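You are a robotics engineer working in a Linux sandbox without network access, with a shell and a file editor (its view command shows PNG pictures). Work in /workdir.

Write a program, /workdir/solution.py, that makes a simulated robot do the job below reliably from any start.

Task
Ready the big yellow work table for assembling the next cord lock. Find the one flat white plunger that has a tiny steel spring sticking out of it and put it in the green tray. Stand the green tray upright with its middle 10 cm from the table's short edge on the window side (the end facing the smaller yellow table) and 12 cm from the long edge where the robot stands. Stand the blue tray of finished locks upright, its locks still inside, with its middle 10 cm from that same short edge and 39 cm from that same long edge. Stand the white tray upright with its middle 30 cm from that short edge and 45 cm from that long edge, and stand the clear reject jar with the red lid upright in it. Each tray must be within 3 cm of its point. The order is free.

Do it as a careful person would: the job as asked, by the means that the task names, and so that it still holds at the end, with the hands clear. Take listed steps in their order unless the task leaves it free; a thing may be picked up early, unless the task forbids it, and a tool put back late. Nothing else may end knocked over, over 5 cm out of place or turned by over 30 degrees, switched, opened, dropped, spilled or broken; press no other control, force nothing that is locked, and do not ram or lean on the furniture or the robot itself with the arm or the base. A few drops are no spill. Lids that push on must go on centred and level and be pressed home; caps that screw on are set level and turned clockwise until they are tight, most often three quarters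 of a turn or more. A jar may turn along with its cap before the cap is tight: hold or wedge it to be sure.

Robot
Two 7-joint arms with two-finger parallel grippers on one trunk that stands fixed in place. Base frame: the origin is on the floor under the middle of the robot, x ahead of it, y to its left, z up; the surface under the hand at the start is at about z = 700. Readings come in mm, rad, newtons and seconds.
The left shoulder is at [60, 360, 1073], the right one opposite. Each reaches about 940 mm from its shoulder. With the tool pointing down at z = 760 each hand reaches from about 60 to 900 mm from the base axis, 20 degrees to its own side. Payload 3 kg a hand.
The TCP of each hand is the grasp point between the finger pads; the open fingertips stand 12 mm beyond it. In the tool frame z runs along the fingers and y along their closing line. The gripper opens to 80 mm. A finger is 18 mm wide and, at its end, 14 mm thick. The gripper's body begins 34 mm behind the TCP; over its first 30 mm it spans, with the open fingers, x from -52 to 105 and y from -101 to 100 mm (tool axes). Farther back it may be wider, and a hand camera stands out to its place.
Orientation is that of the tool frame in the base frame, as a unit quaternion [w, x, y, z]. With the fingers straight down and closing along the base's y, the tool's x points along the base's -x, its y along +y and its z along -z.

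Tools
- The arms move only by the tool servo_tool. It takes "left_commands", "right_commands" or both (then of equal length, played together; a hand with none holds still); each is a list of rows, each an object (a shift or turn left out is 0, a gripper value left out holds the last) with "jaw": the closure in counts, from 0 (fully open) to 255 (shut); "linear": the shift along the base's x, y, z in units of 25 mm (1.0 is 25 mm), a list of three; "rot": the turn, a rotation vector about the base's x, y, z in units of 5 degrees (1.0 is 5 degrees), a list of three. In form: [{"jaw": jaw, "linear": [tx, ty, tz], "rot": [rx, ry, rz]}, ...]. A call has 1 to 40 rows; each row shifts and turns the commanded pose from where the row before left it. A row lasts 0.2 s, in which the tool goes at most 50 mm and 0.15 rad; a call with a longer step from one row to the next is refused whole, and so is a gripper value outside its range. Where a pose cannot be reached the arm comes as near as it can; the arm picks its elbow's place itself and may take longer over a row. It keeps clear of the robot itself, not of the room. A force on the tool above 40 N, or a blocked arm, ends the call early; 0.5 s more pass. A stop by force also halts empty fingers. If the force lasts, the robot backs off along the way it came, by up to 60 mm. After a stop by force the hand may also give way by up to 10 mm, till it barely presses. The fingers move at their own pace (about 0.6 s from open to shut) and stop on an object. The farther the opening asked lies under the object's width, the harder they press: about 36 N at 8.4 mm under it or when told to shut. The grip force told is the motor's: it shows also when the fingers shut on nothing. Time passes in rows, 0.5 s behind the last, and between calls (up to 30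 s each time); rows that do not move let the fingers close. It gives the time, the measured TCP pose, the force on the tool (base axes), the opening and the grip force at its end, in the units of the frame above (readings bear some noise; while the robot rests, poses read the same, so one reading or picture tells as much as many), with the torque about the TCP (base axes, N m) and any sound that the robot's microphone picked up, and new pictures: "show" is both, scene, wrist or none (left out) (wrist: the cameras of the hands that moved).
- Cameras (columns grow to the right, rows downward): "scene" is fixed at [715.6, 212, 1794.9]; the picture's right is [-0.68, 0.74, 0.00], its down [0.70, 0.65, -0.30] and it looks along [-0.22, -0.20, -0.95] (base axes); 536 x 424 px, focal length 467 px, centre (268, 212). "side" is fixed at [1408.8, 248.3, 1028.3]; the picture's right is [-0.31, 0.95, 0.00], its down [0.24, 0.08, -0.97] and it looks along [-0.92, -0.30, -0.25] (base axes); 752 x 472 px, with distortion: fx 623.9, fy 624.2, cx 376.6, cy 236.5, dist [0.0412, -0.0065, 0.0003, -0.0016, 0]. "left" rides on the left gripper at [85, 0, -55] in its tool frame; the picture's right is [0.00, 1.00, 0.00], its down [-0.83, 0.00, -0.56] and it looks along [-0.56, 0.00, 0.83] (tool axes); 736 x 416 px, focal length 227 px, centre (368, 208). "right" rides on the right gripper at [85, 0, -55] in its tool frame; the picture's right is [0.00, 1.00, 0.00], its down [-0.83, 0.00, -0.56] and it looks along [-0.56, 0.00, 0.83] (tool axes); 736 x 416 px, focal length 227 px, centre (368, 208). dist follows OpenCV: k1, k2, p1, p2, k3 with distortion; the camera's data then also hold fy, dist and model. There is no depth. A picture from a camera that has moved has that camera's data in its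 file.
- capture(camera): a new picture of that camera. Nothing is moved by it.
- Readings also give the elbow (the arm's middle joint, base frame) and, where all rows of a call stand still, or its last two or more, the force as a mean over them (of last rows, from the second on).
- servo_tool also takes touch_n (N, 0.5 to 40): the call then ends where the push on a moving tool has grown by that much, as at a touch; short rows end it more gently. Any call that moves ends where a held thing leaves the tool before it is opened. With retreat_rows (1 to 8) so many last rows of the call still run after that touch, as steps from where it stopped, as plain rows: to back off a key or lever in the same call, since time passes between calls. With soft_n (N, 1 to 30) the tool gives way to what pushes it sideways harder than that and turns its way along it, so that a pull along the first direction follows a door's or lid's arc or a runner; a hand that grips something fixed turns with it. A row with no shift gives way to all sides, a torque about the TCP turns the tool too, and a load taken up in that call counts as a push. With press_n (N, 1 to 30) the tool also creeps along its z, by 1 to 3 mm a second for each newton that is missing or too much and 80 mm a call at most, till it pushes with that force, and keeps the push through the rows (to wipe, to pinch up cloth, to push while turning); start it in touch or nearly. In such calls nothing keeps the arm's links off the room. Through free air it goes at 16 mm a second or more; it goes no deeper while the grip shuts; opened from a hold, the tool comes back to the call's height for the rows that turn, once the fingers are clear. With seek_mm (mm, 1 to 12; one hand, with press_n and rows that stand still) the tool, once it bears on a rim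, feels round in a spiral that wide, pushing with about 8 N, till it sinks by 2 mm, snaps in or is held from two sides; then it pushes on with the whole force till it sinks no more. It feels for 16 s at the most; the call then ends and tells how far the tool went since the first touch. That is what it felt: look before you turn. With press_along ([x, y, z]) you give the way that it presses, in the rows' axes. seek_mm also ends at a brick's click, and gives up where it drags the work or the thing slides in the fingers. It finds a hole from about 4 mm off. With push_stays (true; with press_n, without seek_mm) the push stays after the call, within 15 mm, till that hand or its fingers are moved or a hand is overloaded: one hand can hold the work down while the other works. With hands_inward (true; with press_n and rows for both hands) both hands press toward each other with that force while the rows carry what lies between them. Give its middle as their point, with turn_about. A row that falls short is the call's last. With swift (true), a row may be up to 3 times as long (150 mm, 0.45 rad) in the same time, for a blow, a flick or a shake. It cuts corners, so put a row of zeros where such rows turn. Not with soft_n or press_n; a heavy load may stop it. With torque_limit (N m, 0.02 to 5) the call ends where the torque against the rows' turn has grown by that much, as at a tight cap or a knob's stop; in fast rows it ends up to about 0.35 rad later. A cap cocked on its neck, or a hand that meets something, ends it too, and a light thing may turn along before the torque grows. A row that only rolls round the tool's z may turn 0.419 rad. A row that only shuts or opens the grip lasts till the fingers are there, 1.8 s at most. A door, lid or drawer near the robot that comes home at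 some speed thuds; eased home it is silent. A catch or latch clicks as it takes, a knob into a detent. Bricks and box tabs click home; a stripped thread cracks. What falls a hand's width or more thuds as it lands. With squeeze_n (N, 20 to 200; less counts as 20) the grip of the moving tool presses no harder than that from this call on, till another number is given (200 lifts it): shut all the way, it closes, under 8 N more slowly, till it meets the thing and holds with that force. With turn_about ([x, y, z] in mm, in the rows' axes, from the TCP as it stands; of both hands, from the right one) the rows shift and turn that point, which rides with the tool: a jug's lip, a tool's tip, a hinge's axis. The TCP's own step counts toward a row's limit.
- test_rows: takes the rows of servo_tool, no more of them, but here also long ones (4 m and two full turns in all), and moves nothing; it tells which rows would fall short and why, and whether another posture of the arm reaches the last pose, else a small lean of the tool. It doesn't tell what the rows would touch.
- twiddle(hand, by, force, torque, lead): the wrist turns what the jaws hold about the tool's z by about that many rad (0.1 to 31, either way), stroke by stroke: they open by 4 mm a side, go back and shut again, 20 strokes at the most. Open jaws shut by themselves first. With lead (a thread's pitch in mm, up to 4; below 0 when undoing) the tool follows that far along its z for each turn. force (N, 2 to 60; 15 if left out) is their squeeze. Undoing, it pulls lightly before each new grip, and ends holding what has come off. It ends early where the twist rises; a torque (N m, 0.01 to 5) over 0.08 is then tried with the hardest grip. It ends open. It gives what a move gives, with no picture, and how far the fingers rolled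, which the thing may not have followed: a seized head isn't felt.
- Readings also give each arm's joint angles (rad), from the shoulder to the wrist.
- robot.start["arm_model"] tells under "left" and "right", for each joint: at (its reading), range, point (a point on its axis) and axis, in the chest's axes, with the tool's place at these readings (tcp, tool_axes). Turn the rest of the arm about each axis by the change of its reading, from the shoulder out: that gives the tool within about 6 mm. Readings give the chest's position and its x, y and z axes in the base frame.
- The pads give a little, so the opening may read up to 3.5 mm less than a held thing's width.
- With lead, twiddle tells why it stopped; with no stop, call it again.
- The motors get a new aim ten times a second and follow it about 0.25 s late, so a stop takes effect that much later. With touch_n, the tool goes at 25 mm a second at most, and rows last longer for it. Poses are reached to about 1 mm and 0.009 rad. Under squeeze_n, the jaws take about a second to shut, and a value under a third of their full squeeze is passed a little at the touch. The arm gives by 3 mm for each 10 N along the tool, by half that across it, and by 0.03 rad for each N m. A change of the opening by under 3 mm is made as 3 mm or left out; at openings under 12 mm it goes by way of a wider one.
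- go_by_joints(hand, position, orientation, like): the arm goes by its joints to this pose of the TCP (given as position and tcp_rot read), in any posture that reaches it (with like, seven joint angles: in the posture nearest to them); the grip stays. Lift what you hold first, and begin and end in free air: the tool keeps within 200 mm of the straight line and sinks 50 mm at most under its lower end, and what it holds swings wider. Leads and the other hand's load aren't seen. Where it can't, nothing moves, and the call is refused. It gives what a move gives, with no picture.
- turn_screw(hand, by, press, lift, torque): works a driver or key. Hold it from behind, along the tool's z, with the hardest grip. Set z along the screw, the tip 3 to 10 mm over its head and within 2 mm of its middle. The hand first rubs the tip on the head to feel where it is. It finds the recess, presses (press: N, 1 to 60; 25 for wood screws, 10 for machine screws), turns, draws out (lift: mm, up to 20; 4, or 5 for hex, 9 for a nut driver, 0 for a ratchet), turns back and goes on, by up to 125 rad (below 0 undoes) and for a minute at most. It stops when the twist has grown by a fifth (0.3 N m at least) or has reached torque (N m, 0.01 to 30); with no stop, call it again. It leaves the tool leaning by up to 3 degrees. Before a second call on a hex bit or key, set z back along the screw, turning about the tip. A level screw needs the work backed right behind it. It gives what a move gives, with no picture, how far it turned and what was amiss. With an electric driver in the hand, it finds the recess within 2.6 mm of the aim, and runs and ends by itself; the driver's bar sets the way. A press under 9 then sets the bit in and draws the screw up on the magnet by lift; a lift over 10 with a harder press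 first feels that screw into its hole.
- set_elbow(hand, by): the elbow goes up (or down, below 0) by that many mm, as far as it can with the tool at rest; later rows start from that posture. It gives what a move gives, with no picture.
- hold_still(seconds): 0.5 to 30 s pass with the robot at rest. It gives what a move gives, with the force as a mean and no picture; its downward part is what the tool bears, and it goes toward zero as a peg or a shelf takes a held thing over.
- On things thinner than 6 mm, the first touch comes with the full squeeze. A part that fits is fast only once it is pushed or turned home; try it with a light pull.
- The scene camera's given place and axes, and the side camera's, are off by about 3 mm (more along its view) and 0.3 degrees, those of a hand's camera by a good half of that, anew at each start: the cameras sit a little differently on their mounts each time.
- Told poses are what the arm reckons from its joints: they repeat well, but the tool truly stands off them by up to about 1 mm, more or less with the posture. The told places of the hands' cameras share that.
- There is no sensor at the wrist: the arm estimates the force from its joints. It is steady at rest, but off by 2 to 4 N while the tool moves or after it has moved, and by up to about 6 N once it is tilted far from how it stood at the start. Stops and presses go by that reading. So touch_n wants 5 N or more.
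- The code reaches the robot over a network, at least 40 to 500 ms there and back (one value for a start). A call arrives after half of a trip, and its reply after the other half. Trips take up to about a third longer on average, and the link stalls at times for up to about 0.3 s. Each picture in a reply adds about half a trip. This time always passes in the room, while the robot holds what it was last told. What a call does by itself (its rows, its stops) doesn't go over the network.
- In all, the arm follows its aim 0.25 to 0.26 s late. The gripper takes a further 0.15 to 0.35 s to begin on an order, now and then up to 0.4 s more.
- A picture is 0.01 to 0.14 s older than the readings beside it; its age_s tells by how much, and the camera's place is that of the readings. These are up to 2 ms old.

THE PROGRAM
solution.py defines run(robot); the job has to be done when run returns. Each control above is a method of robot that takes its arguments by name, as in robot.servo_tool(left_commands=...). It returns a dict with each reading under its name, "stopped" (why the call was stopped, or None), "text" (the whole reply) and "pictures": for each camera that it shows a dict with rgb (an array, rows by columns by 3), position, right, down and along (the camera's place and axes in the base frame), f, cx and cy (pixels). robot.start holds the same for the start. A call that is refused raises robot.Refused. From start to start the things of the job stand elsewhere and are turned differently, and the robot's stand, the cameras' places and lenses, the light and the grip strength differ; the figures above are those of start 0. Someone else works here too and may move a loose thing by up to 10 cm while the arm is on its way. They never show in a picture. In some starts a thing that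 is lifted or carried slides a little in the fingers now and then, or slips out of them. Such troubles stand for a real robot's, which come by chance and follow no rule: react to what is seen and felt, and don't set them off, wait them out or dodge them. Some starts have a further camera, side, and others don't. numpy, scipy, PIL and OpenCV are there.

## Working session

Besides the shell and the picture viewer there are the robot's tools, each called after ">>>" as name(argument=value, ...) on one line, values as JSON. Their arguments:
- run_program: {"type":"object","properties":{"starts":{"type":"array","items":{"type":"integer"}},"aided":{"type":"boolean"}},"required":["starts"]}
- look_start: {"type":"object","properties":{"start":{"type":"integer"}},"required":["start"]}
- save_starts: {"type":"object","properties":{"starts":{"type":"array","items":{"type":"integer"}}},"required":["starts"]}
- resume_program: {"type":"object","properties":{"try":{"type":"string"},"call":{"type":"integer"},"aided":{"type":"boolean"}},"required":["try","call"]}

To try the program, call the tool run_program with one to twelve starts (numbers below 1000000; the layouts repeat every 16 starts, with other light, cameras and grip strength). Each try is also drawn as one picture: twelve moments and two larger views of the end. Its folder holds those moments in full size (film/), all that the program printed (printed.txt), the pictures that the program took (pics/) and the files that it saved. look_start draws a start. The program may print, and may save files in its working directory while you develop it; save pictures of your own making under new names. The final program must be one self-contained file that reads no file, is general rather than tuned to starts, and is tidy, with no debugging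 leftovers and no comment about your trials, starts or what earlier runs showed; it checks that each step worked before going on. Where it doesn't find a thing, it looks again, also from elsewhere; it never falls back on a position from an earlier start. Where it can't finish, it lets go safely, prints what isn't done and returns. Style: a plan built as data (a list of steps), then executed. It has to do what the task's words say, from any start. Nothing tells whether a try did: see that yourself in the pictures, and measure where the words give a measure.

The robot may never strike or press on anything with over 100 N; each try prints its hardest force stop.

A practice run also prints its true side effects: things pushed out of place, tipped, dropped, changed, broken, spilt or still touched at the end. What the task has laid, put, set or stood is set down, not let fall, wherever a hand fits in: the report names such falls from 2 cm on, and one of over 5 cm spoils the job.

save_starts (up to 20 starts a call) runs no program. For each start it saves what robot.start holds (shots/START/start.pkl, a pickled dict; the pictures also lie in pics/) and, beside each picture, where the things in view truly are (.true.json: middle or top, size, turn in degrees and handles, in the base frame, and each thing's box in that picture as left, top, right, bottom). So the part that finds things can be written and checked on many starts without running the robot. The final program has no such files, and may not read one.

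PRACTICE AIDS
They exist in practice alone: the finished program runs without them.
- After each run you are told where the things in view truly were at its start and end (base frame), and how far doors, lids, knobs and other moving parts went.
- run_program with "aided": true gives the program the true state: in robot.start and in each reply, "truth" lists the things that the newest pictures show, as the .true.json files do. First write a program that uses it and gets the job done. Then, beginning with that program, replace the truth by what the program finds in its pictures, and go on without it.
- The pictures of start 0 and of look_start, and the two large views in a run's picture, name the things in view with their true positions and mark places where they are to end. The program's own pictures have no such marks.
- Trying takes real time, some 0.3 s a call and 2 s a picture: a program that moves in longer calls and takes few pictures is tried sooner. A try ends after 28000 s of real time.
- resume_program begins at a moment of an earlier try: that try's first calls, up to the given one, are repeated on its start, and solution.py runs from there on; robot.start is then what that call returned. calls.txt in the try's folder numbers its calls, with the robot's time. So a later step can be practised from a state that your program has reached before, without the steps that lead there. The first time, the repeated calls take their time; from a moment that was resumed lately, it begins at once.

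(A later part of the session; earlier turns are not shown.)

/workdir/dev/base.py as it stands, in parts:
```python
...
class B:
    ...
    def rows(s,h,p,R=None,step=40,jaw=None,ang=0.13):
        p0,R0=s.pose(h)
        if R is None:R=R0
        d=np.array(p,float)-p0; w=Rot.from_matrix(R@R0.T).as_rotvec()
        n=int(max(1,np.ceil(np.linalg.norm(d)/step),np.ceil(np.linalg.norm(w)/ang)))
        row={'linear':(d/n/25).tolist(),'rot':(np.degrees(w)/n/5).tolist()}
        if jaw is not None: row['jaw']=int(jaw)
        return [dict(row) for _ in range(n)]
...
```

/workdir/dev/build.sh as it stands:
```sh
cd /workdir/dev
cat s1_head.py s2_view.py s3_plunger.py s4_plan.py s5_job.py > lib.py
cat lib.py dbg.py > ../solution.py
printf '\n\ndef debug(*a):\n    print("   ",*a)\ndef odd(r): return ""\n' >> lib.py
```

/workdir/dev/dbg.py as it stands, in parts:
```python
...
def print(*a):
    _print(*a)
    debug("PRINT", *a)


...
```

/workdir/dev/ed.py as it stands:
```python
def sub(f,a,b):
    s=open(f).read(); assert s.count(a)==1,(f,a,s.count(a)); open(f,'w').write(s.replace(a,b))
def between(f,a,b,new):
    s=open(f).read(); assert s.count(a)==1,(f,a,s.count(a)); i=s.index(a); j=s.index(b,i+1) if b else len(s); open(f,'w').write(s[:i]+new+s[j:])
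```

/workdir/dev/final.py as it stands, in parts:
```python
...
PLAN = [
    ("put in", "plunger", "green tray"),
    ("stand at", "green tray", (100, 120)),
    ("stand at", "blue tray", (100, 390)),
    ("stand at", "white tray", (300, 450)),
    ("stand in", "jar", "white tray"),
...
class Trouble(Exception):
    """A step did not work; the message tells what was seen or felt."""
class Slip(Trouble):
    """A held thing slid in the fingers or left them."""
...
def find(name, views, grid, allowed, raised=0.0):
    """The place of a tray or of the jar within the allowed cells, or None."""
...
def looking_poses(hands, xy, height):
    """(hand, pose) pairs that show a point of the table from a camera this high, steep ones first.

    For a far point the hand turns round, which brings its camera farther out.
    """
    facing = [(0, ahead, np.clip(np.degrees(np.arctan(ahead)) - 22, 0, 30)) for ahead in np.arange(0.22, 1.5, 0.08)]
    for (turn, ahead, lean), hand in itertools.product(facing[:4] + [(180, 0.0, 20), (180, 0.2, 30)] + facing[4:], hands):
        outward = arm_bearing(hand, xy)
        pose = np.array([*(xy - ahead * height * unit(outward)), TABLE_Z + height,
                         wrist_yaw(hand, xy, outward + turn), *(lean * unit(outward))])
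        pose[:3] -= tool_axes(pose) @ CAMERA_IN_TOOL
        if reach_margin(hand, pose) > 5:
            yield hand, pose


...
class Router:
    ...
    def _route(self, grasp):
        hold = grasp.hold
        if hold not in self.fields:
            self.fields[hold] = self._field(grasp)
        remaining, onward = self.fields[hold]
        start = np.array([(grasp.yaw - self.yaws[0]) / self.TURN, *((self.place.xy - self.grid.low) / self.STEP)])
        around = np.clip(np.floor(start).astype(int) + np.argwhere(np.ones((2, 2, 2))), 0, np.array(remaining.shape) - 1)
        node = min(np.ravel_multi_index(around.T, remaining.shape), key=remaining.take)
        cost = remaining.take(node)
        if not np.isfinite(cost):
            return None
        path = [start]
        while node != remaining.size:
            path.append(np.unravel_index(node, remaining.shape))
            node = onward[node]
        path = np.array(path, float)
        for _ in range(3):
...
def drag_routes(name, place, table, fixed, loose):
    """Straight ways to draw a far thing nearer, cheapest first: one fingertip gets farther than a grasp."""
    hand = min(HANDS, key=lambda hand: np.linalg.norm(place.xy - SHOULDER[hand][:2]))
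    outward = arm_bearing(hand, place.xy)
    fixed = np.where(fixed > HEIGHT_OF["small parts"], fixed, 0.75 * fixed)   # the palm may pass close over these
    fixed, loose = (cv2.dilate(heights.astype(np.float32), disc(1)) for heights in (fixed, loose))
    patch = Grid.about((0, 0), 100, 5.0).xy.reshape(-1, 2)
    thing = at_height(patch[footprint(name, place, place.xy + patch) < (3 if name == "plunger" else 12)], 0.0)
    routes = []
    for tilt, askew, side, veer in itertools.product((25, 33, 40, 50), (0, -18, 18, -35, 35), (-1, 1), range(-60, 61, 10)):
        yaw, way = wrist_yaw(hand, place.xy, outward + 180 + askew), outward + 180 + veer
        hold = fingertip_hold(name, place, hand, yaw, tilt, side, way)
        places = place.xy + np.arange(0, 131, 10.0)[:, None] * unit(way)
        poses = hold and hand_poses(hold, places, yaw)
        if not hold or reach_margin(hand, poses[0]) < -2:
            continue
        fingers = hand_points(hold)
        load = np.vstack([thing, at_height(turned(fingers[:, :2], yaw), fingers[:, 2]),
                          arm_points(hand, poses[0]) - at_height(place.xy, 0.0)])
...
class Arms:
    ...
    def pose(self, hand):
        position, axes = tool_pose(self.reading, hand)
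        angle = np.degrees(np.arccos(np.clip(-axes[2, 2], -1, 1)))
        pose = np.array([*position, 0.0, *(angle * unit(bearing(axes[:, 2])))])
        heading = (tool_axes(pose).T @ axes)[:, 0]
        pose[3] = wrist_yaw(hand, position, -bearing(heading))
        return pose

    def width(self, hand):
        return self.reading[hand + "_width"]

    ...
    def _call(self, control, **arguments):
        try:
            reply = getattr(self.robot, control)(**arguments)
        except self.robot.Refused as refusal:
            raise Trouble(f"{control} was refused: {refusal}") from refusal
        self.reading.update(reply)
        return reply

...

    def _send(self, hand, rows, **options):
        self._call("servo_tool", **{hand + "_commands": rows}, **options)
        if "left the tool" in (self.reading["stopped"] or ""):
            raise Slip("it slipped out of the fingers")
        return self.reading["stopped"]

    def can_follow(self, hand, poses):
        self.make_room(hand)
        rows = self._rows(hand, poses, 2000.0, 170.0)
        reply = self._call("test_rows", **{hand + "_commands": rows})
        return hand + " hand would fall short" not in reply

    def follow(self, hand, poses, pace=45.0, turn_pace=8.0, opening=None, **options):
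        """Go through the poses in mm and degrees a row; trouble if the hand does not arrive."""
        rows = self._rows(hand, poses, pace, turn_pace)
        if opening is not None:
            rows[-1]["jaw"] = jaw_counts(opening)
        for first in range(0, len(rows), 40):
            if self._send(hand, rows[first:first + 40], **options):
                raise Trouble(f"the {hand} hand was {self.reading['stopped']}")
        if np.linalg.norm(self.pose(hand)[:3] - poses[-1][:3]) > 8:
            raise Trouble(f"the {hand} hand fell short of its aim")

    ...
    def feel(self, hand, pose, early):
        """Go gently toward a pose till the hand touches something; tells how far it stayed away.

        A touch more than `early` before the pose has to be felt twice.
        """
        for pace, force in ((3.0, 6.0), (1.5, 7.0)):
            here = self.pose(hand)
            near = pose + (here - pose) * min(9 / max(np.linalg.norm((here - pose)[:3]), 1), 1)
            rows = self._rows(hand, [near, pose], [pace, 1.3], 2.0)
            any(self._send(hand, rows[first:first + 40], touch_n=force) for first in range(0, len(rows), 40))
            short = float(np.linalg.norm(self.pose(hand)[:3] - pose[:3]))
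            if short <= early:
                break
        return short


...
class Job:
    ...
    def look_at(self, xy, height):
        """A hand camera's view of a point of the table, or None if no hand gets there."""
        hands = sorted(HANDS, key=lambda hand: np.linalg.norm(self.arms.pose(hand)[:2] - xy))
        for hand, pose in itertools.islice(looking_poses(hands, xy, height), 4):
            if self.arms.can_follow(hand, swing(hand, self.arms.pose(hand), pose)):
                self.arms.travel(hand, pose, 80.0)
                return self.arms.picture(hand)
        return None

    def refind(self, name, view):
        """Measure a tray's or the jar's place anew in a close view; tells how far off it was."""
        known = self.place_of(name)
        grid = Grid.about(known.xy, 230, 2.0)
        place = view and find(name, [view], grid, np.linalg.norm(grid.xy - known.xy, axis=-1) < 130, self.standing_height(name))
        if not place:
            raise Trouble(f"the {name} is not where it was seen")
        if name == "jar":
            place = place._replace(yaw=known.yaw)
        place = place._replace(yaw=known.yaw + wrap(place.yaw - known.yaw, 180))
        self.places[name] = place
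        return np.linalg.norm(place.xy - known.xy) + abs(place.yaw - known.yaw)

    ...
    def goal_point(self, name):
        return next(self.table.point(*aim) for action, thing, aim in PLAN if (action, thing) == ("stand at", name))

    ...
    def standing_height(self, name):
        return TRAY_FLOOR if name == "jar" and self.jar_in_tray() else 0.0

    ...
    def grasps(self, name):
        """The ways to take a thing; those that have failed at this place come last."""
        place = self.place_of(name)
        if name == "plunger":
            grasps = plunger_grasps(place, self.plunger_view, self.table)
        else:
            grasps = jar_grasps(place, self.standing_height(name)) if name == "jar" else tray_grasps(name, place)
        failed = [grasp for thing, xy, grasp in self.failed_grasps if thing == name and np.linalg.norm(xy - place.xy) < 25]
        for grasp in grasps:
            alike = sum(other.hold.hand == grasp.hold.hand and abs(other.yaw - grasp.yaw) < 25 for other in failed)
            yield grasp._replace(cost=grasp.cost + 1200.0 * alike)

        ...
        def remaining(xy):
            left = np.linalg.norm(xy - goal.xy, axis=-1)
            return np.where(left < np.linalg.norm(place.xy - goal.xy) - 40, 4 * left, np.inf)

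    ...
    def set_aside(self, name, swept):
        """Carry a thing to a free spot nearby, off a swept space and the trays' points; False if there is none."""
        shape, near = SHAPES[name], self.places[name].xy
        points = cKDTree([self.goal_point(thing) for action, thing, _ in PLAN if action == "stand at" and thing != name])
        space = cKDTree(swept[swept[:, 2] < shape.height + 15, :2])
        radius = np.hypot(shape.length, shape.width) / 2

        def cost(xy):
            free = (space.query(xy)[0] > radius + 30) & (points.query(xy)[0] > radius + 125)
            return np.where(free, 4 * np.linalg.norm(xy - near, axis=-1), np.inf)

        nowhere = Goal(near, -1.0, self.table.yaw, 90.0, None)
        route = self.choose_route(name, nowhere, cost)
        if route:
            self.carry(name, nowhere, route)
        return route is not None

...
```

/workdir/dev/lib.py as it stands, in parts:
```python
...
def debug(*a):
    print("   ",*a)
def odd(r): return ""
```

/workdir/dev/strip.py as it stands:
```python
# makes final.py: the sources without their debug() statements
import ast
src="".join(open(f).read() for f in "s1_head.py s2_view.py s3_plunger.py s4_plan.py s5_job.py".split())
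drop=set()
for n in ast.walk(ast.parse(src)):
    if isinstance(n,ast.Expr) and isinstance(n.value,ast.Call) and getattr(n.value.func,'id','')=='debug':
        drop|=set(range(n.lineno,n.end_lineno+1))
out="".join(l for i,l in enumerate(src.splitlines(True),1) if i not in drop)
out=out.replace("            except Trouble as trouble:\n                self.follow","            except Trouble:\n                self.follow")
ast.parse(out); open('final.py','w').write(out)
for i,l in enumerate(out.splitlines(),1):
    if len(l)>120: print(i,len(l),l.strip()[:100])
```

```bash
cd /workdir/dev; cat > /tmp/e5.py <<'EOF'
from ed import *
f='s4_plan.py'
sub(f,"""    for (turn, ahead, lean), hand in itertools.product(facing[:4] + [(180, 0.0, 20), (180, 0.2, 30)] + facing[4:], hands):
""","""    stances = facing[:4] + [(180, 0.0, 20), (180, 0.2, 30)] + facing[4:]
    for (turn, ahead, lean), hand in itertools.product(stances, hands):
""")
sub(f,"""        around = np.clip(np.floor(start).astype(int) + np.argwhere(np.ones((2, 2, 2))), 0, np.array(remaining.shape) - 1)
        node = min(np.ravel_multi_index(around.T, remaining.shape), key=remaining.take)
""","""        around = np.floor(start).astype(int) + np.argwhere(np.ones((2, 2, 2)))
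        node = min(np.ravel_multi_index(around.T, remaining.shape, mode="clip"), key=remaining.take)
""")
sub(f,"""    for tilt, askew, side, veer in itertools.product((25, 33, 40, 50), (0, -18, 18, -35, 35), (-1, 1), range(-60, 61, 10)):
""","""    options = itertools.product((25, 33, 40, 50), (0, -18, 18, -35, 35), (-1, 1), range(-60, 61, 10))
    for tilt, askew, side, veer in options:
""")
f='s5_job.py'
sub(f,"""        place = view and find(name, [view], grid, np.linalg.norm(grid.xy - known.xy, axis=-1) < 130, self.standing_height(name))
""","""        nearby = np.linalg.norm(grid.xy - known.xy, axis=-1) < 130
        place = view and find(name, [view], grid, nearby, self.standing_height(name))
""")
sub(f,"""        failed = [grasp for thing, xy, grasp in self.failed_grasps if thing == name and np.linalg.norm(xy - place.xy) < 25]
""","""        failed = [grasp for thing, xy, grasp in self.failed_grasps
                  if thing == name and np.linalg.norm(xy - place.xy) < 25]
""")
sub(f,"""        points = cKDTree([self.goal_point(thing) for action, thing, _ in PLAN if action == "stand at" and thing != name])
""","""        points = cKDTree([self.goal_point(tray) for action, tray, _ in PLAN if action == "stand at" and tray != name])
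""")
sub(f,'''        return hand + " hand would fall short" not in reply
''','''        return f"{hand} hand would fall short" not in reply["text"]
''')
sub(f,"itertools.islice(looking_poses(hands, xy, height), 4)","itertools.islice(looking_poses(hands, xy, height), 12)")
sub(f,"""            any(self._send(hand, rows[first:first + 40], touch_n=force) for first in range(0, len(rows), 40))
""","""            self._send(hand, rows, touch_n=force)
""")
between(f,"    def _send(self, hand, rows, **options):","    def can_follow(self, hand, poses):",'''    def _send(self, hand, rows, **options):
        """Play rows, 40 to a call; tells why the hand was stopped, or None."""
        for first in range(0, len(rows), 40):
            stopped = self._call("servo_tool", **{hand + "_commands": rows[first:first + 40]}, **options)["stopped"]
            debug("  send", hand, len(rows), options, "->", np.round(self.pose(hand), 1).tolist(), self.width(hand), self.reading[hand + "_contact_force"], "q", np.round(self.reading[hand + "_joint angles"], 1).tolist(), round(self.reading[hand + "_elbow"][2]), self.reading["stopped"], odd(self.reading))
            if stopped and "left the tool" in stopped:
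                raise Slip("it slipped out of the fingers")
            if stopped:
                return stopped
        return None

''')
sub(f,"""        for first in range(0, len(rows), 40):
            if self._send(hand, rows[first:first + 40], **options):
                raise Trouble(f"the {hand} hand was {self.reading['stopped']}")
""","""        stopped = self._send(hand, rows, **options)
        if stopped:
            raise Trouble(f"the {hand} hand was {stopped}")
""")
EOF
PYTHONPATH=. python3 /tmp/e5.py; sh build.sh; python3 strip.py
cat > unused.py <<'EOF'
import ast,collections,re
src=open('final.py').read(); t=ast.parse(src)
loads=collections.Counter()
for n in ast.walk(t):
    if isinstance(n,ast.Name) and isinstance(n.ctx,ast.Load): loads[n.id]+=1
    if isinstance(n,ast.Attribute) and isinstance(n.ctx,ast.Load): loads[n.attr]+=1
for n in ast.walk(t):
    if isinstance(n,(ast.FunctionDef,ast.ClassDef)) and not loads[n.name]: print('def',n.name)
    if isinstance(n,ast.alias) and not loads[(n.asname or n.name)]: print('import',n.name)
    if isinstance(n,ast.Attribute) and isinstance(n.ctx,ast.Store) and not loads[n.attr]: print('attr',n.attr)
    if isinstance(n,ast.FunctionDef):
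        l={m.id for m in ast.walk(n) if isinstance(m,ast.Name) and isinstance(m.ctx,ast.Load)}
        s={m.id for m in ast.walk(n) if isinstance(m,ast.Name) and isinstance(m.ctx,ast.Store)}|{a.arg for a in n.args.args}|{m.name for m in ast.walk(n) if isinstance(m,ast.ExceptHandler) and m.name}
        if s-l-{'_','self'}: print(n.name,s-l-{'_','self'})
for n in t.body:
    if isinstance(n,ast.Assign):
        for m in n.targets:
            if not loads[m.id]: print('const',m.id)
EOF
python3 unused.py
```

```text
def run
def __init__
def __init__
def __init__
def __init__
def __init__
def __init__
```

```bash
cd /workdir; cp dev/final.py solution.py; grep -n "open(\|debug\|odd(\|truth" solution.py; python3 -c "import solution; print(solution.PLAN)"; rm -rf __pycache__
```

```text
[('put in', 'plunger', 'green tray'), ('stand at', 'green tray', (100, 120)), ('stand at', 'blue tray', (100, 390)), ('stand at', 'white tray', (300, 450)), ('stand in', 'jar', 'white tray')]
```

>>> run_program(starts=[200008,200004,200005,200006,200007,200003,200009,200010])

```text
start 200008: the program ran to its end; ended at 322 s after 185 calls; force stops 0; side effects: none; picture: runs/024_start200008/film.png
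truly, at the start (base frame, mm): cord lock plunger with a spring on it middle [939.0, -284.0, 702.0], turned -165.0 degrees; pass tray top [561.0, -315.0, 704.0], turned 90.0 degrees; green parts tray middle [561.0, -315.0, 717.0], turned 90.0 degrees; assembly spot top [890.0, -350.0, 700.0], turned 90.0 degrees; blue parts tray middle [692.0, 142.0, 717.0], turned -7.0 degrees; yellow work table top [550.0, -130.0, 700.0], turned 90.0 degrees; white parts tray middle [303.0, -202.0, 715.0], turned 15.0 degrees; reject jar middle [503.0, 173.0, 744.0], turned 102.0 degrees; reject tray top [303.0, -202.0, 704.0], turned 15.0 degrees; jar lid middle [503.0, 173.0, 784.0], turned 102.0 degrees; tissue pack middle [290.0, -400.0, 737.0]; finished cord lock middle [651.0, 130.0, 708.0], turned -82.0 degrees; kitchen scale tare button middle [534.0, 255.0, 719.0], slid to -0.0 (shut 0.0, open 2.0); cord lock button middle [658.0, 131.0, 708.0], slid to -0.0 (shut 0.0, open 3.0); cord lock button middle [652.0, 171.0, 708.0], slid to -0.0 (shut 0.0, open 3.0); finished cord lock middle [658.0, 171.0, 708.0], turned 92.0 degrees
truly, at the end (base frame, mm): cord lock plunger with a spring on it middle [863.0, -434.0, 706.0], turned 105.0 degrees; pass tray top [864.0, -434.0, 704.0], turned 90.0 degrees; green parts tray middle [864.0, -434.0, 717.0], turned 90.0 degrees; assembly spot top [890.0, -350.0, 700.0], turned 90.0 degrees; blue parts tray middle [593.0, -432.0, 717.0], turned 0.0 degrees; yellow work table top [550.0, -130.0, 700.0], turned 90.0 degrees; white parts tray middle [533.0, -231.0, 715.0], turned 0.0 degrees; reject jar middle [531.0, -231.0, 748.0], turned 118.0 degrees; reject tray top [533.0, -231.0, 704.0], turned 0.0 degrees; tissue pack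 middle [290.0, -400.0, 737.0]; jar lid middle [531.0, -231.0, 788.0], turned 118.0 degrees; rubber stamp middle [530.0, 470.0, 734.0], turned -95.0 degrees; desk lamp middle [575.0, 566.0, 928.0], turned 20.0 degrees; kitchen scale tare button middle [534.0, 255.0, 719.0], slid to -0.0 (shut 0.0, open 2.0)
truly, parts that move: kitchen scale tare button slides from 0 (shut) to 2 (open) mm: -0 at the start, -0 to -0 on the way, -0 at the end; cord lock button slides from 0 (shut) to 3 (open) mm: -0 at the start, -0 to -0 on the way, -0 at the end
The robot stands at the table's back; the trays' points are measured from its front edge.
The table is ready.

start 200004: the program ran to its end; ended at 246 s after 156 calls; force stops 0; side effects: none; picture: runs/024_start200004/film.png
truly, at the start (base frame, mm): cord lock plunger with a spring on it middle [241.0, 264.0, 702.0], turned 43.0 degrees; pass tray top [683.0, 138.0, 704.0], turned -90.0 degrees; green parts tray middle [683.0, 138.0, 717.0], turned -90.0 degrees; assembly spot top [310.0, 150.0, 700.0], turned -90.0 degrees; blue parts tray middle [510.0, -319.0, 717.0], turned -9.0 degrees; yellow work table top [650.0, -70.0, 700.0], turned -90.0 degrees; white parts tray middle [846.0, -72.0, 715.0], turned 40.0 degrees; reject jar middle [735.0, -260.0, 744.0], turned 133.0 degrees; reject tray top [846.0, -72.0, 704.0], turned 40.0 degrees; cord lock button middle [514.0, -291.0, 708.0], slid to -0.0 (shut 0.0, open 3.0); finished cord lock middle [515.0, -297.0, 708.0], turned 7.0 degrees; finished cord lock middle [551.0, -306.0, 708.0], turned 125.0 degrees; cord lock button middle [546.0, -310.0, 708.0], slid to -0.0 (shut 0.0, open 3.0); finished cord lock middle [477.0,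 -289.0, 708.0], turned 90.0 degrees; cord lock button middle [471.0, -289.0, 708.0], slid to -0.0 (shut 0.0, open 3.0); cord lock button middle [513.0, -338.0, 708.0], slid to -0.0 (shut 0.0, open 3.0)
truly, at the end (base frame, mm): cord lock plunger with a spring on it middle [344.0, 233.0, 706.0], turned 105.0 degrees; pass tray top [344.0, 232.0, 704.0], turned -90.0 degrees; green parts tray middle [344.0, 232.0, 717.0], turned -90.0 degrees; assembly spot top [310.0, 150.0, 700.0], turned -90.0 degrees; blue parts tray middle [611.0, 235.0, 717.0], turned 90.0 degrees; yellow work table top [650.0, -70.0, 700.0], turned -90.0 degrees; white parts tray middle [675.0, 32.0, 715.0], turned 90.0 degrees; reject jar middle [675.0, 31.0, 748.0], turned 134.0 degrees; reject tray top [675.0, 32.0, 704.0], turned 90.0 degrees; finished cord lock middle [340.0, -355.0, 704.0], turned -90.0 degrees; finished cord lock middle [400.0, -370.0, 704.0], turned -6.0 degrees; finished cord lock middle [375.0, -310.0, 704.0], turned -72.0 degrees; finished cord lock middle [315.0, -295.0, 704.0], turned -74.0 degrees; cord lock button middle [321.0, -293.0, 704.0], slid to -0.0 (shut 0.0, open 3.0); parts scoop middle [350.0, -510.0, 716.0], turned -75.0 degrees; finished cord lock middle [350.0, -250.0, 704.0], turned 57.0 degrees
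truly, parts that move: cord lock button slides from 0 (shut) to 3 (open) mm: -0 at the start, -0 to -0 on the way, -0 at the end; kitchen scale tare button slides from 0 (shut) to 2 (open) mm: -0 at the start, -0 to -0 on the way, -0 at the end
The table is ready.

start 200005: the program ran to its end; ended at 332 s after 197 calls; force stops 0; side effects: none; picture: runs/024_start200005/film.png
truly, at the start (base frame, mm): cord lock plunger with a spring on it middle [227.0, 34.0, 702.0], turned 47.0 degrees; pass tray top [681.0, 82.0, 704.0], turned -90.0 degrees; green parts tray middle [681.0, 82.0, 717.0], turned -90.0 degrees; assembly spot top [310.0, 150.0, 700.0], turned -90.0 degrees; blue parts tray middle [529.0, -333.0, 717.0], turned 11.0 degrees; yellow work table top [650.0, -70.0, 700.0], turned -90.0 degrees; white parts tray middle [737.0, -292.0, 715.0], turned 20.0 degrees; reject jar middle [580.0, -136.0, 744.0], turned 99.0 degrees; reject tray top [737.0, -292.0, 704.0], turned 20.0 degrees; cord lock button middle [560.0, -313.0, 708.0], slid to -0.0 (shut 0.0, open 3.0); finished cord lock middle [564.0, -307.0, 708.0], turned 145.0 degrees; finished cord lock middle [569.0, -349.0, 708.0], turned -168.0 degrees; finished cord lock middle [526.0, -311.0, 708.0], turned 26.0 degrees; cord lock button middle [571.0, -355.0, 708.0], slid to -0.0 (shut 0.0, open 3.0); cord lock button middle [538.0, -350.0, 708.0], slid to -0.0 (shut 0.0, open 3.0); cord lock button middle [523.0, -305.0, 708.0], slid to -0.0 (shut 0.0, open 3.0)
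truly, at the end (base frame, mm): cord lock plunger with a spring on it middle [343.0, 232.0, 706.0], turned 89.0 degrees; pass tray top [341.0, 232.0, 704.0], turned -90.0 degrees; green parts tray middle [341.0, 232.0, 717.0], turned -90.0 degrees; assembly spot top [310.0, 150.0, 700.0], turned -90.0 degrees; blue parts tray middle [611.0, 231.0, 717.0], turned 90.0 degrees; yellow work table top [650.0, -70.0, 700.0], turned -90.0 degrees; white parts tray middle [671.0, 32.0, 715.0], turned 0.0 degrees; reject jar middle [674.0, 33.0, 748.0], turned 99.0 degrees; reject tray top [671.0, 32.0, 704.0], turned 0.0 degrees; finished cord lock middle [340.0, -355.0, 704.0], turned -90.0 degrees; finished cord lock middle [400.0, -370.0, 704.0], turned -6.0 degrees; cord lock button middle [401.0, -364.0, 704.0], slid to -0.0 (shut 0.0, open 3.0); finished cord lock middle [375.0, -310.0, 704.0], turned -72.0 degrees; finished cord lock middle [315.0, -295.0, 704.0], turned -74.0 degrees; cord lock button middle [381.0, -308.0, 704.0], slid to -0.0 (shut 0.0, open 3.0); parts scoop middle [350.0, -510.0, 716.0], turned -75.0 degrees
truly, parts that move: cord lock button slides from 0 (shut) to 3 (open) mm: -0 at the start, -0 to -0 on the way, -0 at the end; kitchen scale tare button slides from 0 (shut) to 2 (open) mm: -0 at the start, -0 to -0 on the way, -0 at the end
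plunger: it slipped out of the fingers
The table is ready.

start 200006: the program ran to its end; ended at 307 s after 173 calls; force stops 0; side effects: none; picture: runs/024_start200006/film.png
truly, at the start (base frame, mm): cord lock plunger with a spring on it middle [366.0, 145.0, 702.0], turned -13.0 degrees; pass tray top [729.0, -23.0, 704.0], turned -90.0 degrees; green parts tray middle [729.0, -23.0, 717.0], turned -90.0 degrees; assembly spot top [310.0, 150.0, 700.0], turned -90.0 degrees; blue parts tray middle [572.0, -312.0, 717.0], turned -62.0 degrees; yellow work table top [650.0, -70.0, 700.0], turned -90.0 degrees; white parts tray middle [894.0, -308.0, 715.0], turned 126.0 degrees; reject jar middle [630.0, -140.0, 744.0], turned -92.0 degrees; reject tray top [894.0, -308.0, 704.0], turned 126.0 degrees; jar lid middle [630.0, -140.0, 784.0], turned -92.0 degrees; finished cord lock middle [539.0, -286.0, 708.0], turned -136.0 degrees; finished cord lock middle [410.0, -265.0, 704.0], turned 145.0 degrees; cord lock button middle [543.0, -291.0, 708.0], slid to -0.0 (shut 0.0, open 3.0); cord lock button middle [572.0, -263.0, 708.0], slid to -0.0 (shut 0.0, open 3.0); cord lock button middle [406.0, -270.0, 704.0], slid to -0.0 (shut 0.0, open 3.0); finished cord lock middle [576.0, -268.0, 708.0], turned 37.0 degrees
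truly, at the end (base frame, mm): cord lock plunger with a spring on it middle [339.0, 233.0, 706.0], turned 134.0 degrees; pass tray top [339.0, 234.0, 704.0], turned 0.0 degrees; green parts tray middle [339.0, 234.0, 717.0], turned 0.0 degrees; assembly spot top [310.0, 150.0, 700.0], turned -90.0 degrees; blue parts tray middle [609.0, 233.0, 717.0], turned -90.0 degrees; yellow work table top [650.0, -70.0, 700.0], turned -90.0 degrees; white parts tray middle [673.0, 33.0, 715.0], turned -180.0 degrees; reject jar middle [674.0, 36.0, 748.0], turned -105.0 degrees; reject tray top [673.0, 33.0, 704.0], turned -180.0 degrees; finished cord lock middle [340.0, -355.0, 704.0], turned -90.0 degrees; finished cord lock middle [400.0, -370.0, 704.0], turned -6.0 degrees; finished cord lock middle [375.0, -310.0, 704.0], turned -72.0 degrees; finished cord lock middle [315.0, -295.0, 704.0], turned -74.0 degrees; cord lock button middle [321.0, -293.0, 704.0], slid to -0.0 (shut 0.0, open 3.0); parts scoop middle [350.0, -510.0, 716.0], turned -75.0 degrees; finished cord lock middle [350.0, -250.0, 704.0], turned 57.0 degrees
truly, parts that move: cord lock button slides from 0 (shut) to 3 (open) mm: -0 at the start, -0 to -0 on the way, -0 at the end; kitchen scale tare button slides from 0 (shut) to 2 (open) mm: -0 at the start, -0 to -0 on the way, -0 at the end
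The table is ready.

start 200007: the program ran to its end; ended at 351 s after 193 calls; force stops 0; side effects: none; picture: runs/024_start200007/film.png
truly, at the start (base frame, mm): cord lock plunger with a spring on it middle [244.0, 15.0, 702.0], turned -50.0 degrees; pass tray top [735.0, 258.0, 704.0], turned -90.0 degrees; green parts tray middle [735.0, 258.0, 717.0], turned -90.0 degrees; assembly spot top [310.0, 150.0, 700.0], turned -90.0 degrees; blue parts tray middle [514.0, -277.0, 717.0], turned -178.0 degrees; yellow work table top [650.0, -70.0, 700.0], turned -90.0 degrees; white parts tray middle [671.0, -112.0, 715.0], turned 144.0 degrees; reject jar middle [723.0, -304.0, 744.0], turned 146.0 degrees; reject tray top [671.0, -112.0, 704.0], turned 144.0 degrees; jar lid middle [723.0, -304.0, 784.0], turned 146.0 degrees; finished cord lock middle [552.0, -259.0, 708.0], turned 108.0 degrees; cord lock button middle [546.0, -261.0, 708.0], slid to -0.0 (shut 0.0, open 3.0); cord lock button middle [558.0, -299.0, 708.0], slid to -0.0 (shut 0.0, open 3.0); finished cord lock middle [552.0, -300.0, 708.0], turned -79.0 degrees; finished cord lock middle [514.0, -257.0, 708.0], turned 109.0 degrees; cord lock button middle [508.0, -259.0, 708.0], slid to -0.0 (shut 0.0, open 3.0)
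truly, at the end (base frame, mm): cord lock plunger with a spring on it middle [341.0, 229.0, 706.0], turned 1.0 degrees; pass tray top [339.0, 229.0, 704.0], turned -180.0 degrees; green parts tray middle [339.0, 229.0, 717.0], turned -180.0 degrees; assembly spot top [310.0, 150.0, 700.0], turned -90.0 degrees; blue parts tray middle [608.0, 233.0, 717.0], turned -180.0 degrees; yellow work table top [650.0, -70.0, 700.0], turned -90.0 degrees; white parts tray middle [672.0, 19.0, 715.0], turned -180.0 degrees; reject jar middle [672.0, 17.0, 748.0], turned 161.0 degrees; reject tray top [672.0, 19.0, 704.0], turned -180.0 degrees; finished cord lock middle [340.0, -355.0, 704.0], turned -90.0 degrees; finished cord lock middle [400.0, -370.0, 704.0], turned -6.0 degrees; cord lock button middle [401.0, -364.0, 704.0], slid to -0.0 (shut 0.0, open 3.0); finished cord lock middle [375.0, -310.0, 704.0], turned -72.0 degrees; finished cord lock middle [315.0, -295.0, 704.0], turned -74.0 degrees; parts scoop middle [350.0, -510.0, 716.0], turned -75.0 degrees; finished cord lock middle [350.0, -250.0, 704.0], turned 57.0 degrees
truly, parts that move: cord lock button slides from 0 (shut) to 3 (open) mm: -0 at the start, -0 to -0 on the way, -0 at the end; kitchen scale tare button slides from 0 (shut) to 2 (open) mm: -0 at the start, -0 to -0 on the way, -0 at the end
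The table is ready.

start 200003: the program ran to its end; ended at 354 s after 186 calls; force stops 0; side effects: none; picture: runs/024_start200003/film.png
truly, at the start (base frame, mm): cord lock plunger with a spring on it middle [337.0, 266.0, 702.0], turned 27.0 degrees; pass tray top [721.0, 259.0, 704.0], turned -90.0 degrees; green parts tray middle [721.0, 259.0, 717.0], turned -90.0 degrees; assembly spot top [410.0, 150.0, 700.0], turned -90.0 degrees; blue parts tray middle [695.0, -204.0, 717.0], turned -171.0 degrees; yellow work table top [750.0, -70.0, 700.0], turned -90.0 degrees; white parts tray middle [913.0, -212.0, 715.0], turned -98.0 degrees; reject jar middle [778.0, -82.0, 744.0], turned -5.0 degrees; reject tray top [913.0, -212.0, 704.0], turned -98.0 degrees; jar lid middle [778.0, -82.0, 784.0], turned -5.0 degrees; cord lock button middle [654.0, -180.0, 708.0], slid to -0.0 (shut 0.0, open 3.0); finished cord lock middle [655.0, -187.0, 708.0], turned 11.0 degrees; cord lock button middle [687.0, -187.0, 708.0], slid to -0.0 (shut 0.0, open 3.0); coil spring middle [509.0, -96.0, 710.0], turned 97.0 degrees; coil spring middle [499.0, -115.0, 710.0], turned -105.0 degrees; finished cord lock middle [693.0, -185.0, 708.0], turned 116.0 degrees
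truly, at the end (base frame, mm): cord lock plunger with a spring on it middle [442.0, 233.0, 706.0], turned 92.0 degrees; pass tray top [439.0, 232.0, 704.0], turned -90.0 degrees; green parts tray middle [439.0, 232.0, 717.0], turned -90.0 degrees; assembly spot top [410.0, 150.0, 700.0], turned -90.0 degrees; blue parts tray middle [708.0, 233.0, 717.0], turned -180.0 degrees; yellow work table top [750.0, -70.0, 700.0], turned -90.0 degrees; white parts tray middle [768.0, 34.0, 715.0], turned -15.0 degrees; reject jar middle [770.0, 34.0, 748.0], turned 28.0 degrees; reject tray top [768.0, 34.0, 704.0], turned -15.0 degrees; finished cord lock middle [440.0, -355.0, 704.0], turned -90.0 degrees; finished cord lock middle [415.0, -295.0, 704.0], turned -74.0 degrees; parts scoop middle [450.0, -510.0, 716.0], turned -75.0 degrees; finished cord lock middle [475.0, -310.0, 704.0], turned -72.0 degrees; marker pen middle [380.0, -550.0, 709.0], turned -82.0 degrees; finished cord lock middle [500.0, -370.0, 704.0], turned -6.0 degrees; finished cord lock middle [450.0, -250.0, 704.0], turned 57.0 degrees
truly, parts that move: cord lock button slides from 0 (shut) to 3 (open) mm: -0 at the start, -0 to -0 on the way, -0 at the end; kitchen scale tare button slides from 0 (shut) to 2 (open) mm: -0 at the start, -0 to -0 on the way, -0 at the end
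The table is ready.

start 200009: the program ran to its end; ended at 330 s after 183 calls; force stops 0; side effects: none; picture: runs/024_start200009/film.png
truly, at the start (base frame, mm): cord lock plunger with a spring on it middle [298.0, 43.0, 702.0], turned -12.0 degrees; pass tray top [624.0, 257.0, 704.0], turned -90.0 degrees; green parts tray middle [624.0, 257.0, 717.0], turned -90.0 degrees; assembly spot top [310.0, 150.0, 700.0], turned -90.0 degrees; blue parts tray middle [564.0, -303.0, 717.0], turned -5.0 degrees; yellow work table top [650.0, -70.0, 700.0], turned -90.0 degrees; white parts tray middle [815.0, -137.0, 715.0], turned -64.0 degrees; reject jar middle [617.0, -156.0, 744.0], turned 169.0 degrees; reject tray top [815.0, -137.0, 704.0], turned -64.0 degrees; jar lid middle [617.0, -156.0, 784.0], turned 169.0 degrees; cord lock button middle [566.0, -274.0, 708.0], slid to -0.0 (shut 0.0, open 3.0); finished cord lock middle [567.0, -281.0, 708.0], turned 10.0 degrees; finished cord lock middle [529.0, -275.0, 708.0], turned 94.0 degrees; finished cord lock middle [604.0, -288.0, 708.0], turned 129.0 degrees; cord lock button middle [523.0, -276.0, 708.0], slid to -0.0 (shut 0.0, open 3.0); cord lock button middle [599.0, -292.0, 708.0], slid to -0.0 (shut 0.0, open 3.0)
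truly, at the end (base frame, mm): cord lock plunger with a spring on it middle [336.0, 225.0, 706.0], turned 76.0 degrees; pass tray top [338.0, 225.0, 704.0], turned -90.0 degrees; green parts tray middle [338.0, 225.0, 717.0], turned -90.0 degrees; assembly spot top [310.0, 150.0, 700.0], turned -90.0 degrees; blue parts tray middle [608.0, 228.0, 717.0], turned 90.0 degrees; yellow work table top [650.0, -70.0, 700.0], turned -90.0 degrees; white parts tray middle [669.0, 31.0, 715.0], turned -90.0 degrees; reject jar middle [673.0, 21.0, 748.0], turned 150.0 degrees; reject tray top [669.0, 31.0, 704.0], turned -90.0 degrees; finished cord lock middle [340.0, -355.0, 704.0], turned -90.0 degrees; cord lock button middle [346.0, -355.0, 704.0], slid to -0.0 (shut 0.0, open 3.0); finished cord lock middle [400.0, -370.0, 704.0], turned -6.0 degrees; finished cord lock middle [375.0, -310.0, 704.0], turned -72.0 degrees; finished cord lock middle [315.0, -295.0, 704.0], turned -74.0 degrees; cord lock button middle [321.0, -293.0, 704.0], slid to -0.0 (shut 0.0, open 3.0); parts scoop middle [350.0, -510.0, 716.0], turned -75.0 degrees
truly, parts that move: cord lock button slides from 0 (shut) to 3 (open) mm: -0 at the start, -0 to -0 on the way, -0 at the end; kitchen scale tare button slides from 0 (shut) to 2 (open) mm: -0 at the start, -0 to -0 on the way, -0 at the end
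white tray: the fingers shut to 0.0 mm, so they do not hold the white tray
The table is ready.

start 200010: the program ran to its end; ended at 284 s after 180 calls; force stops 0; side effects: none; picture: runs/024_start200010/film.png
truly, at the start (base frame, mm): cord lock plunger with a spring on it middle [233.0, 92.0, 702.0], turned -148.0 degrees; pass tray top [657.0, -38.0, 704.0], turned -90.0 degrees; green parts tray middle [657.0, -38.0, 717.0], turned -90.0 degrees; assembly spot top [310.0, 150.0, 700.0], turned -90.0 degrees; blue parts tray middle [501.0, -320.0, 717.0], turned -179.0 degrees; yellow work table top [650.0, -70.0, 700.0], turned -90.0 degrees; white parts tray middle [842.0, -334.0, 715.0], turned -104.0 degrees; reject jar middle [685.0, -364.0, 744.0], turned -128.0 degrees; reject tray top [842.0, -334.0, 704.0], turned -104.0 degrees; jar lid middle [685.0, -364.0, 784.0], turned -128.0 degrees; cord lock button middle [545.0, -343.0, 708.0], slid to -0.0 (shut 0.0, open 3.0); finished cord lock middle [539.0, -302.0, 708.0], turned 106.0 degrees; cord lock button middle [533.0, -304.0, 708.0], slid to -0.0 (shut 0.0, open 3.0); finished cord lock middle [538.0, -344.0, 708.0], turned -81.0 degrees; finished cord lock middle [502.0, -300.0, 708.0], turned 107.0 degrees; finished cord lock middle [500.0, -343.0, 708.0], turned -164.0 degrees
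truly, at the end (base frame, mm): cord lock plunger with a spring on it middle [341.0, 224.0, 706.0], turned -165.0 degrees; pass tray top [341.0, 228.0, 704.0], turned -90.0 degrees; green parts tray middle [341.0, 228.0, 717.0], turned -90.0 degrees; assembly spot top [310.0, 150.0, 700.0], turned -90.0 degrees; blue parts tray middle [610.0, 231.0, 717.0], turned 180.0 degrees; yellow work table top [650.0, -70.0, 700.0], turned -90.0 degrees; white parts tray middle [674.0, 30.0, 715.0], turned -90.0 degrees; reject jar middle [676.0, 31.0, 748.0], turned -129.0 degrees; reject tray top [674.0, 30.0, 704.0], turned -90.0 degrees; finished cord lock middle [340.0, -355.0, 704.0], turned -90.0 degrees; finished cord lock middle [400.0, -370.0, 704.0], turned -6.0 degrees; finished cord lock middle [375.0, -310.0, 704.0], turned -72.0 degrees; finished cord lock middle [315.0, -295.0, 704.0], turned -74.0 degrees; cord lock button middle [321.0, -293.0, 704.0], slid to -0.0 (shut 0.0, open 3.0); parts scoop middle [350.0, -510.0, 716.0], turned -75.0 degrees; finished cord lock middle [350.0, -250.0, 704.0], turned 57.0 degrees
truly, parts that move: cord lock button slides from 0 (shut) to 3 (open) mm: -0 at the start, -0 to -0 on the way, -0 at the end; kitchen scale tare button slides from 0 (shut) to 2 (open) mm: -0 at the start, -0 to -0 on the way, -0 at the end
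plunger: it slipped out of the fingers
The table is ready.
```

View /workdir/runs/024_start200008/film.png

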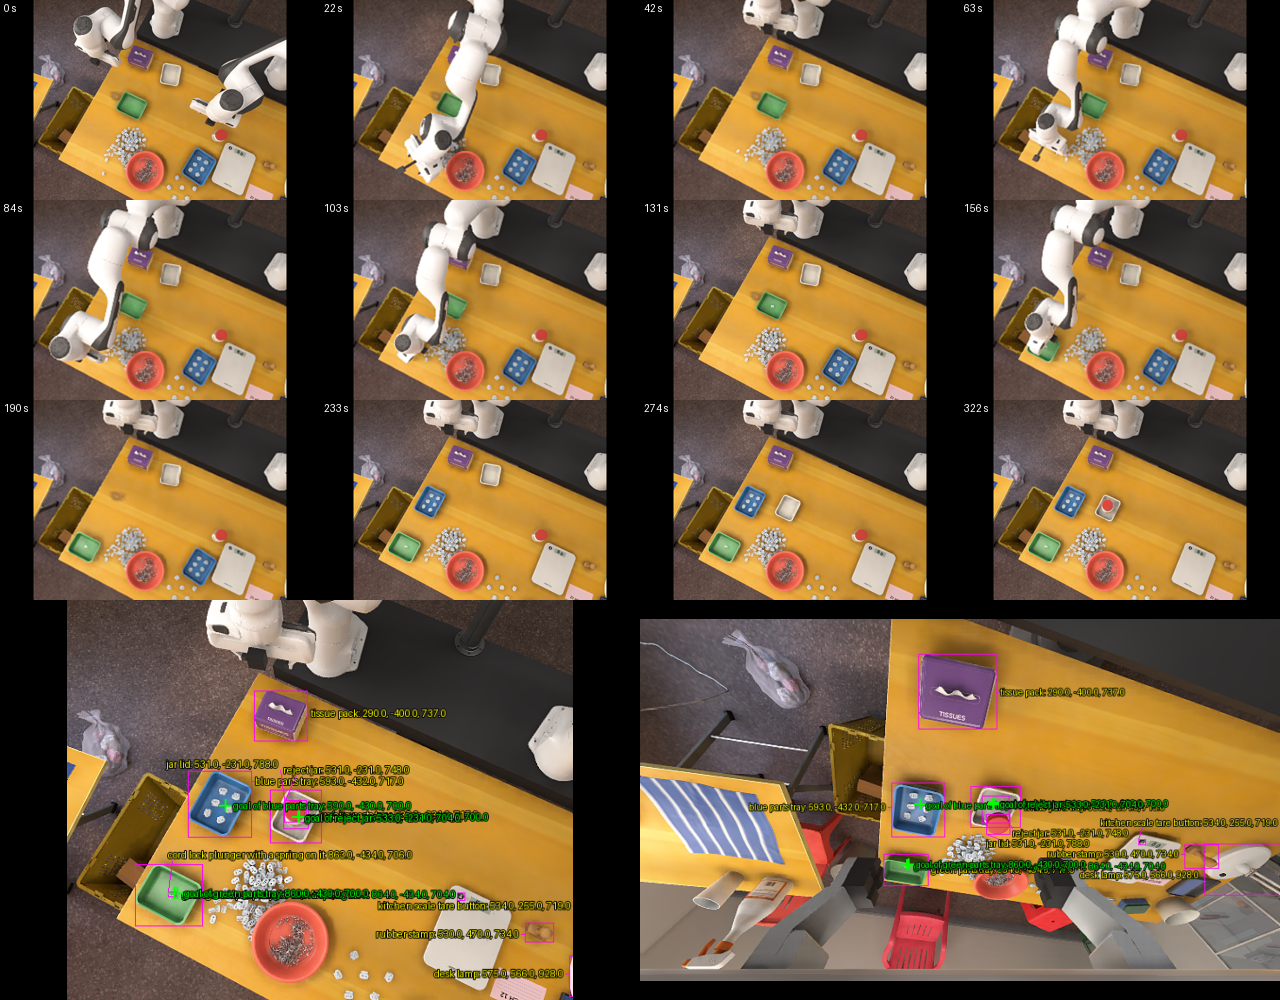

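```bash
cd /workdir; ls runs/024_start200009/pics | tail -30; cat runs/024_start200009/calls.txt | sed -n 1,6p | cut -c1-200
```

```text
149_right.json
149_right.png
160_scene.json
160_scene.png
161_left.json
161_left.png
162_right.json
162_right.png
166_right.json
166_right.png
183_right.json
183_right.png
186_scene.json
186_scene.png
187_left.json
187_left.png
188_right.json
188_right.png
192_right.json
192_right.png
201_right.json
201_right.png
211_right.json
211_right.png
214_scene.json
214_scene.png
215_left.json
215_left.png
216_right.json
216_right.png
1 2.7 s go_by_joints
2 3.8 s servo_tool
3 6.4 s go_by_joints
4 7.5 s servo_tool
5 7.7 s capture
6 8.0 s capture
```

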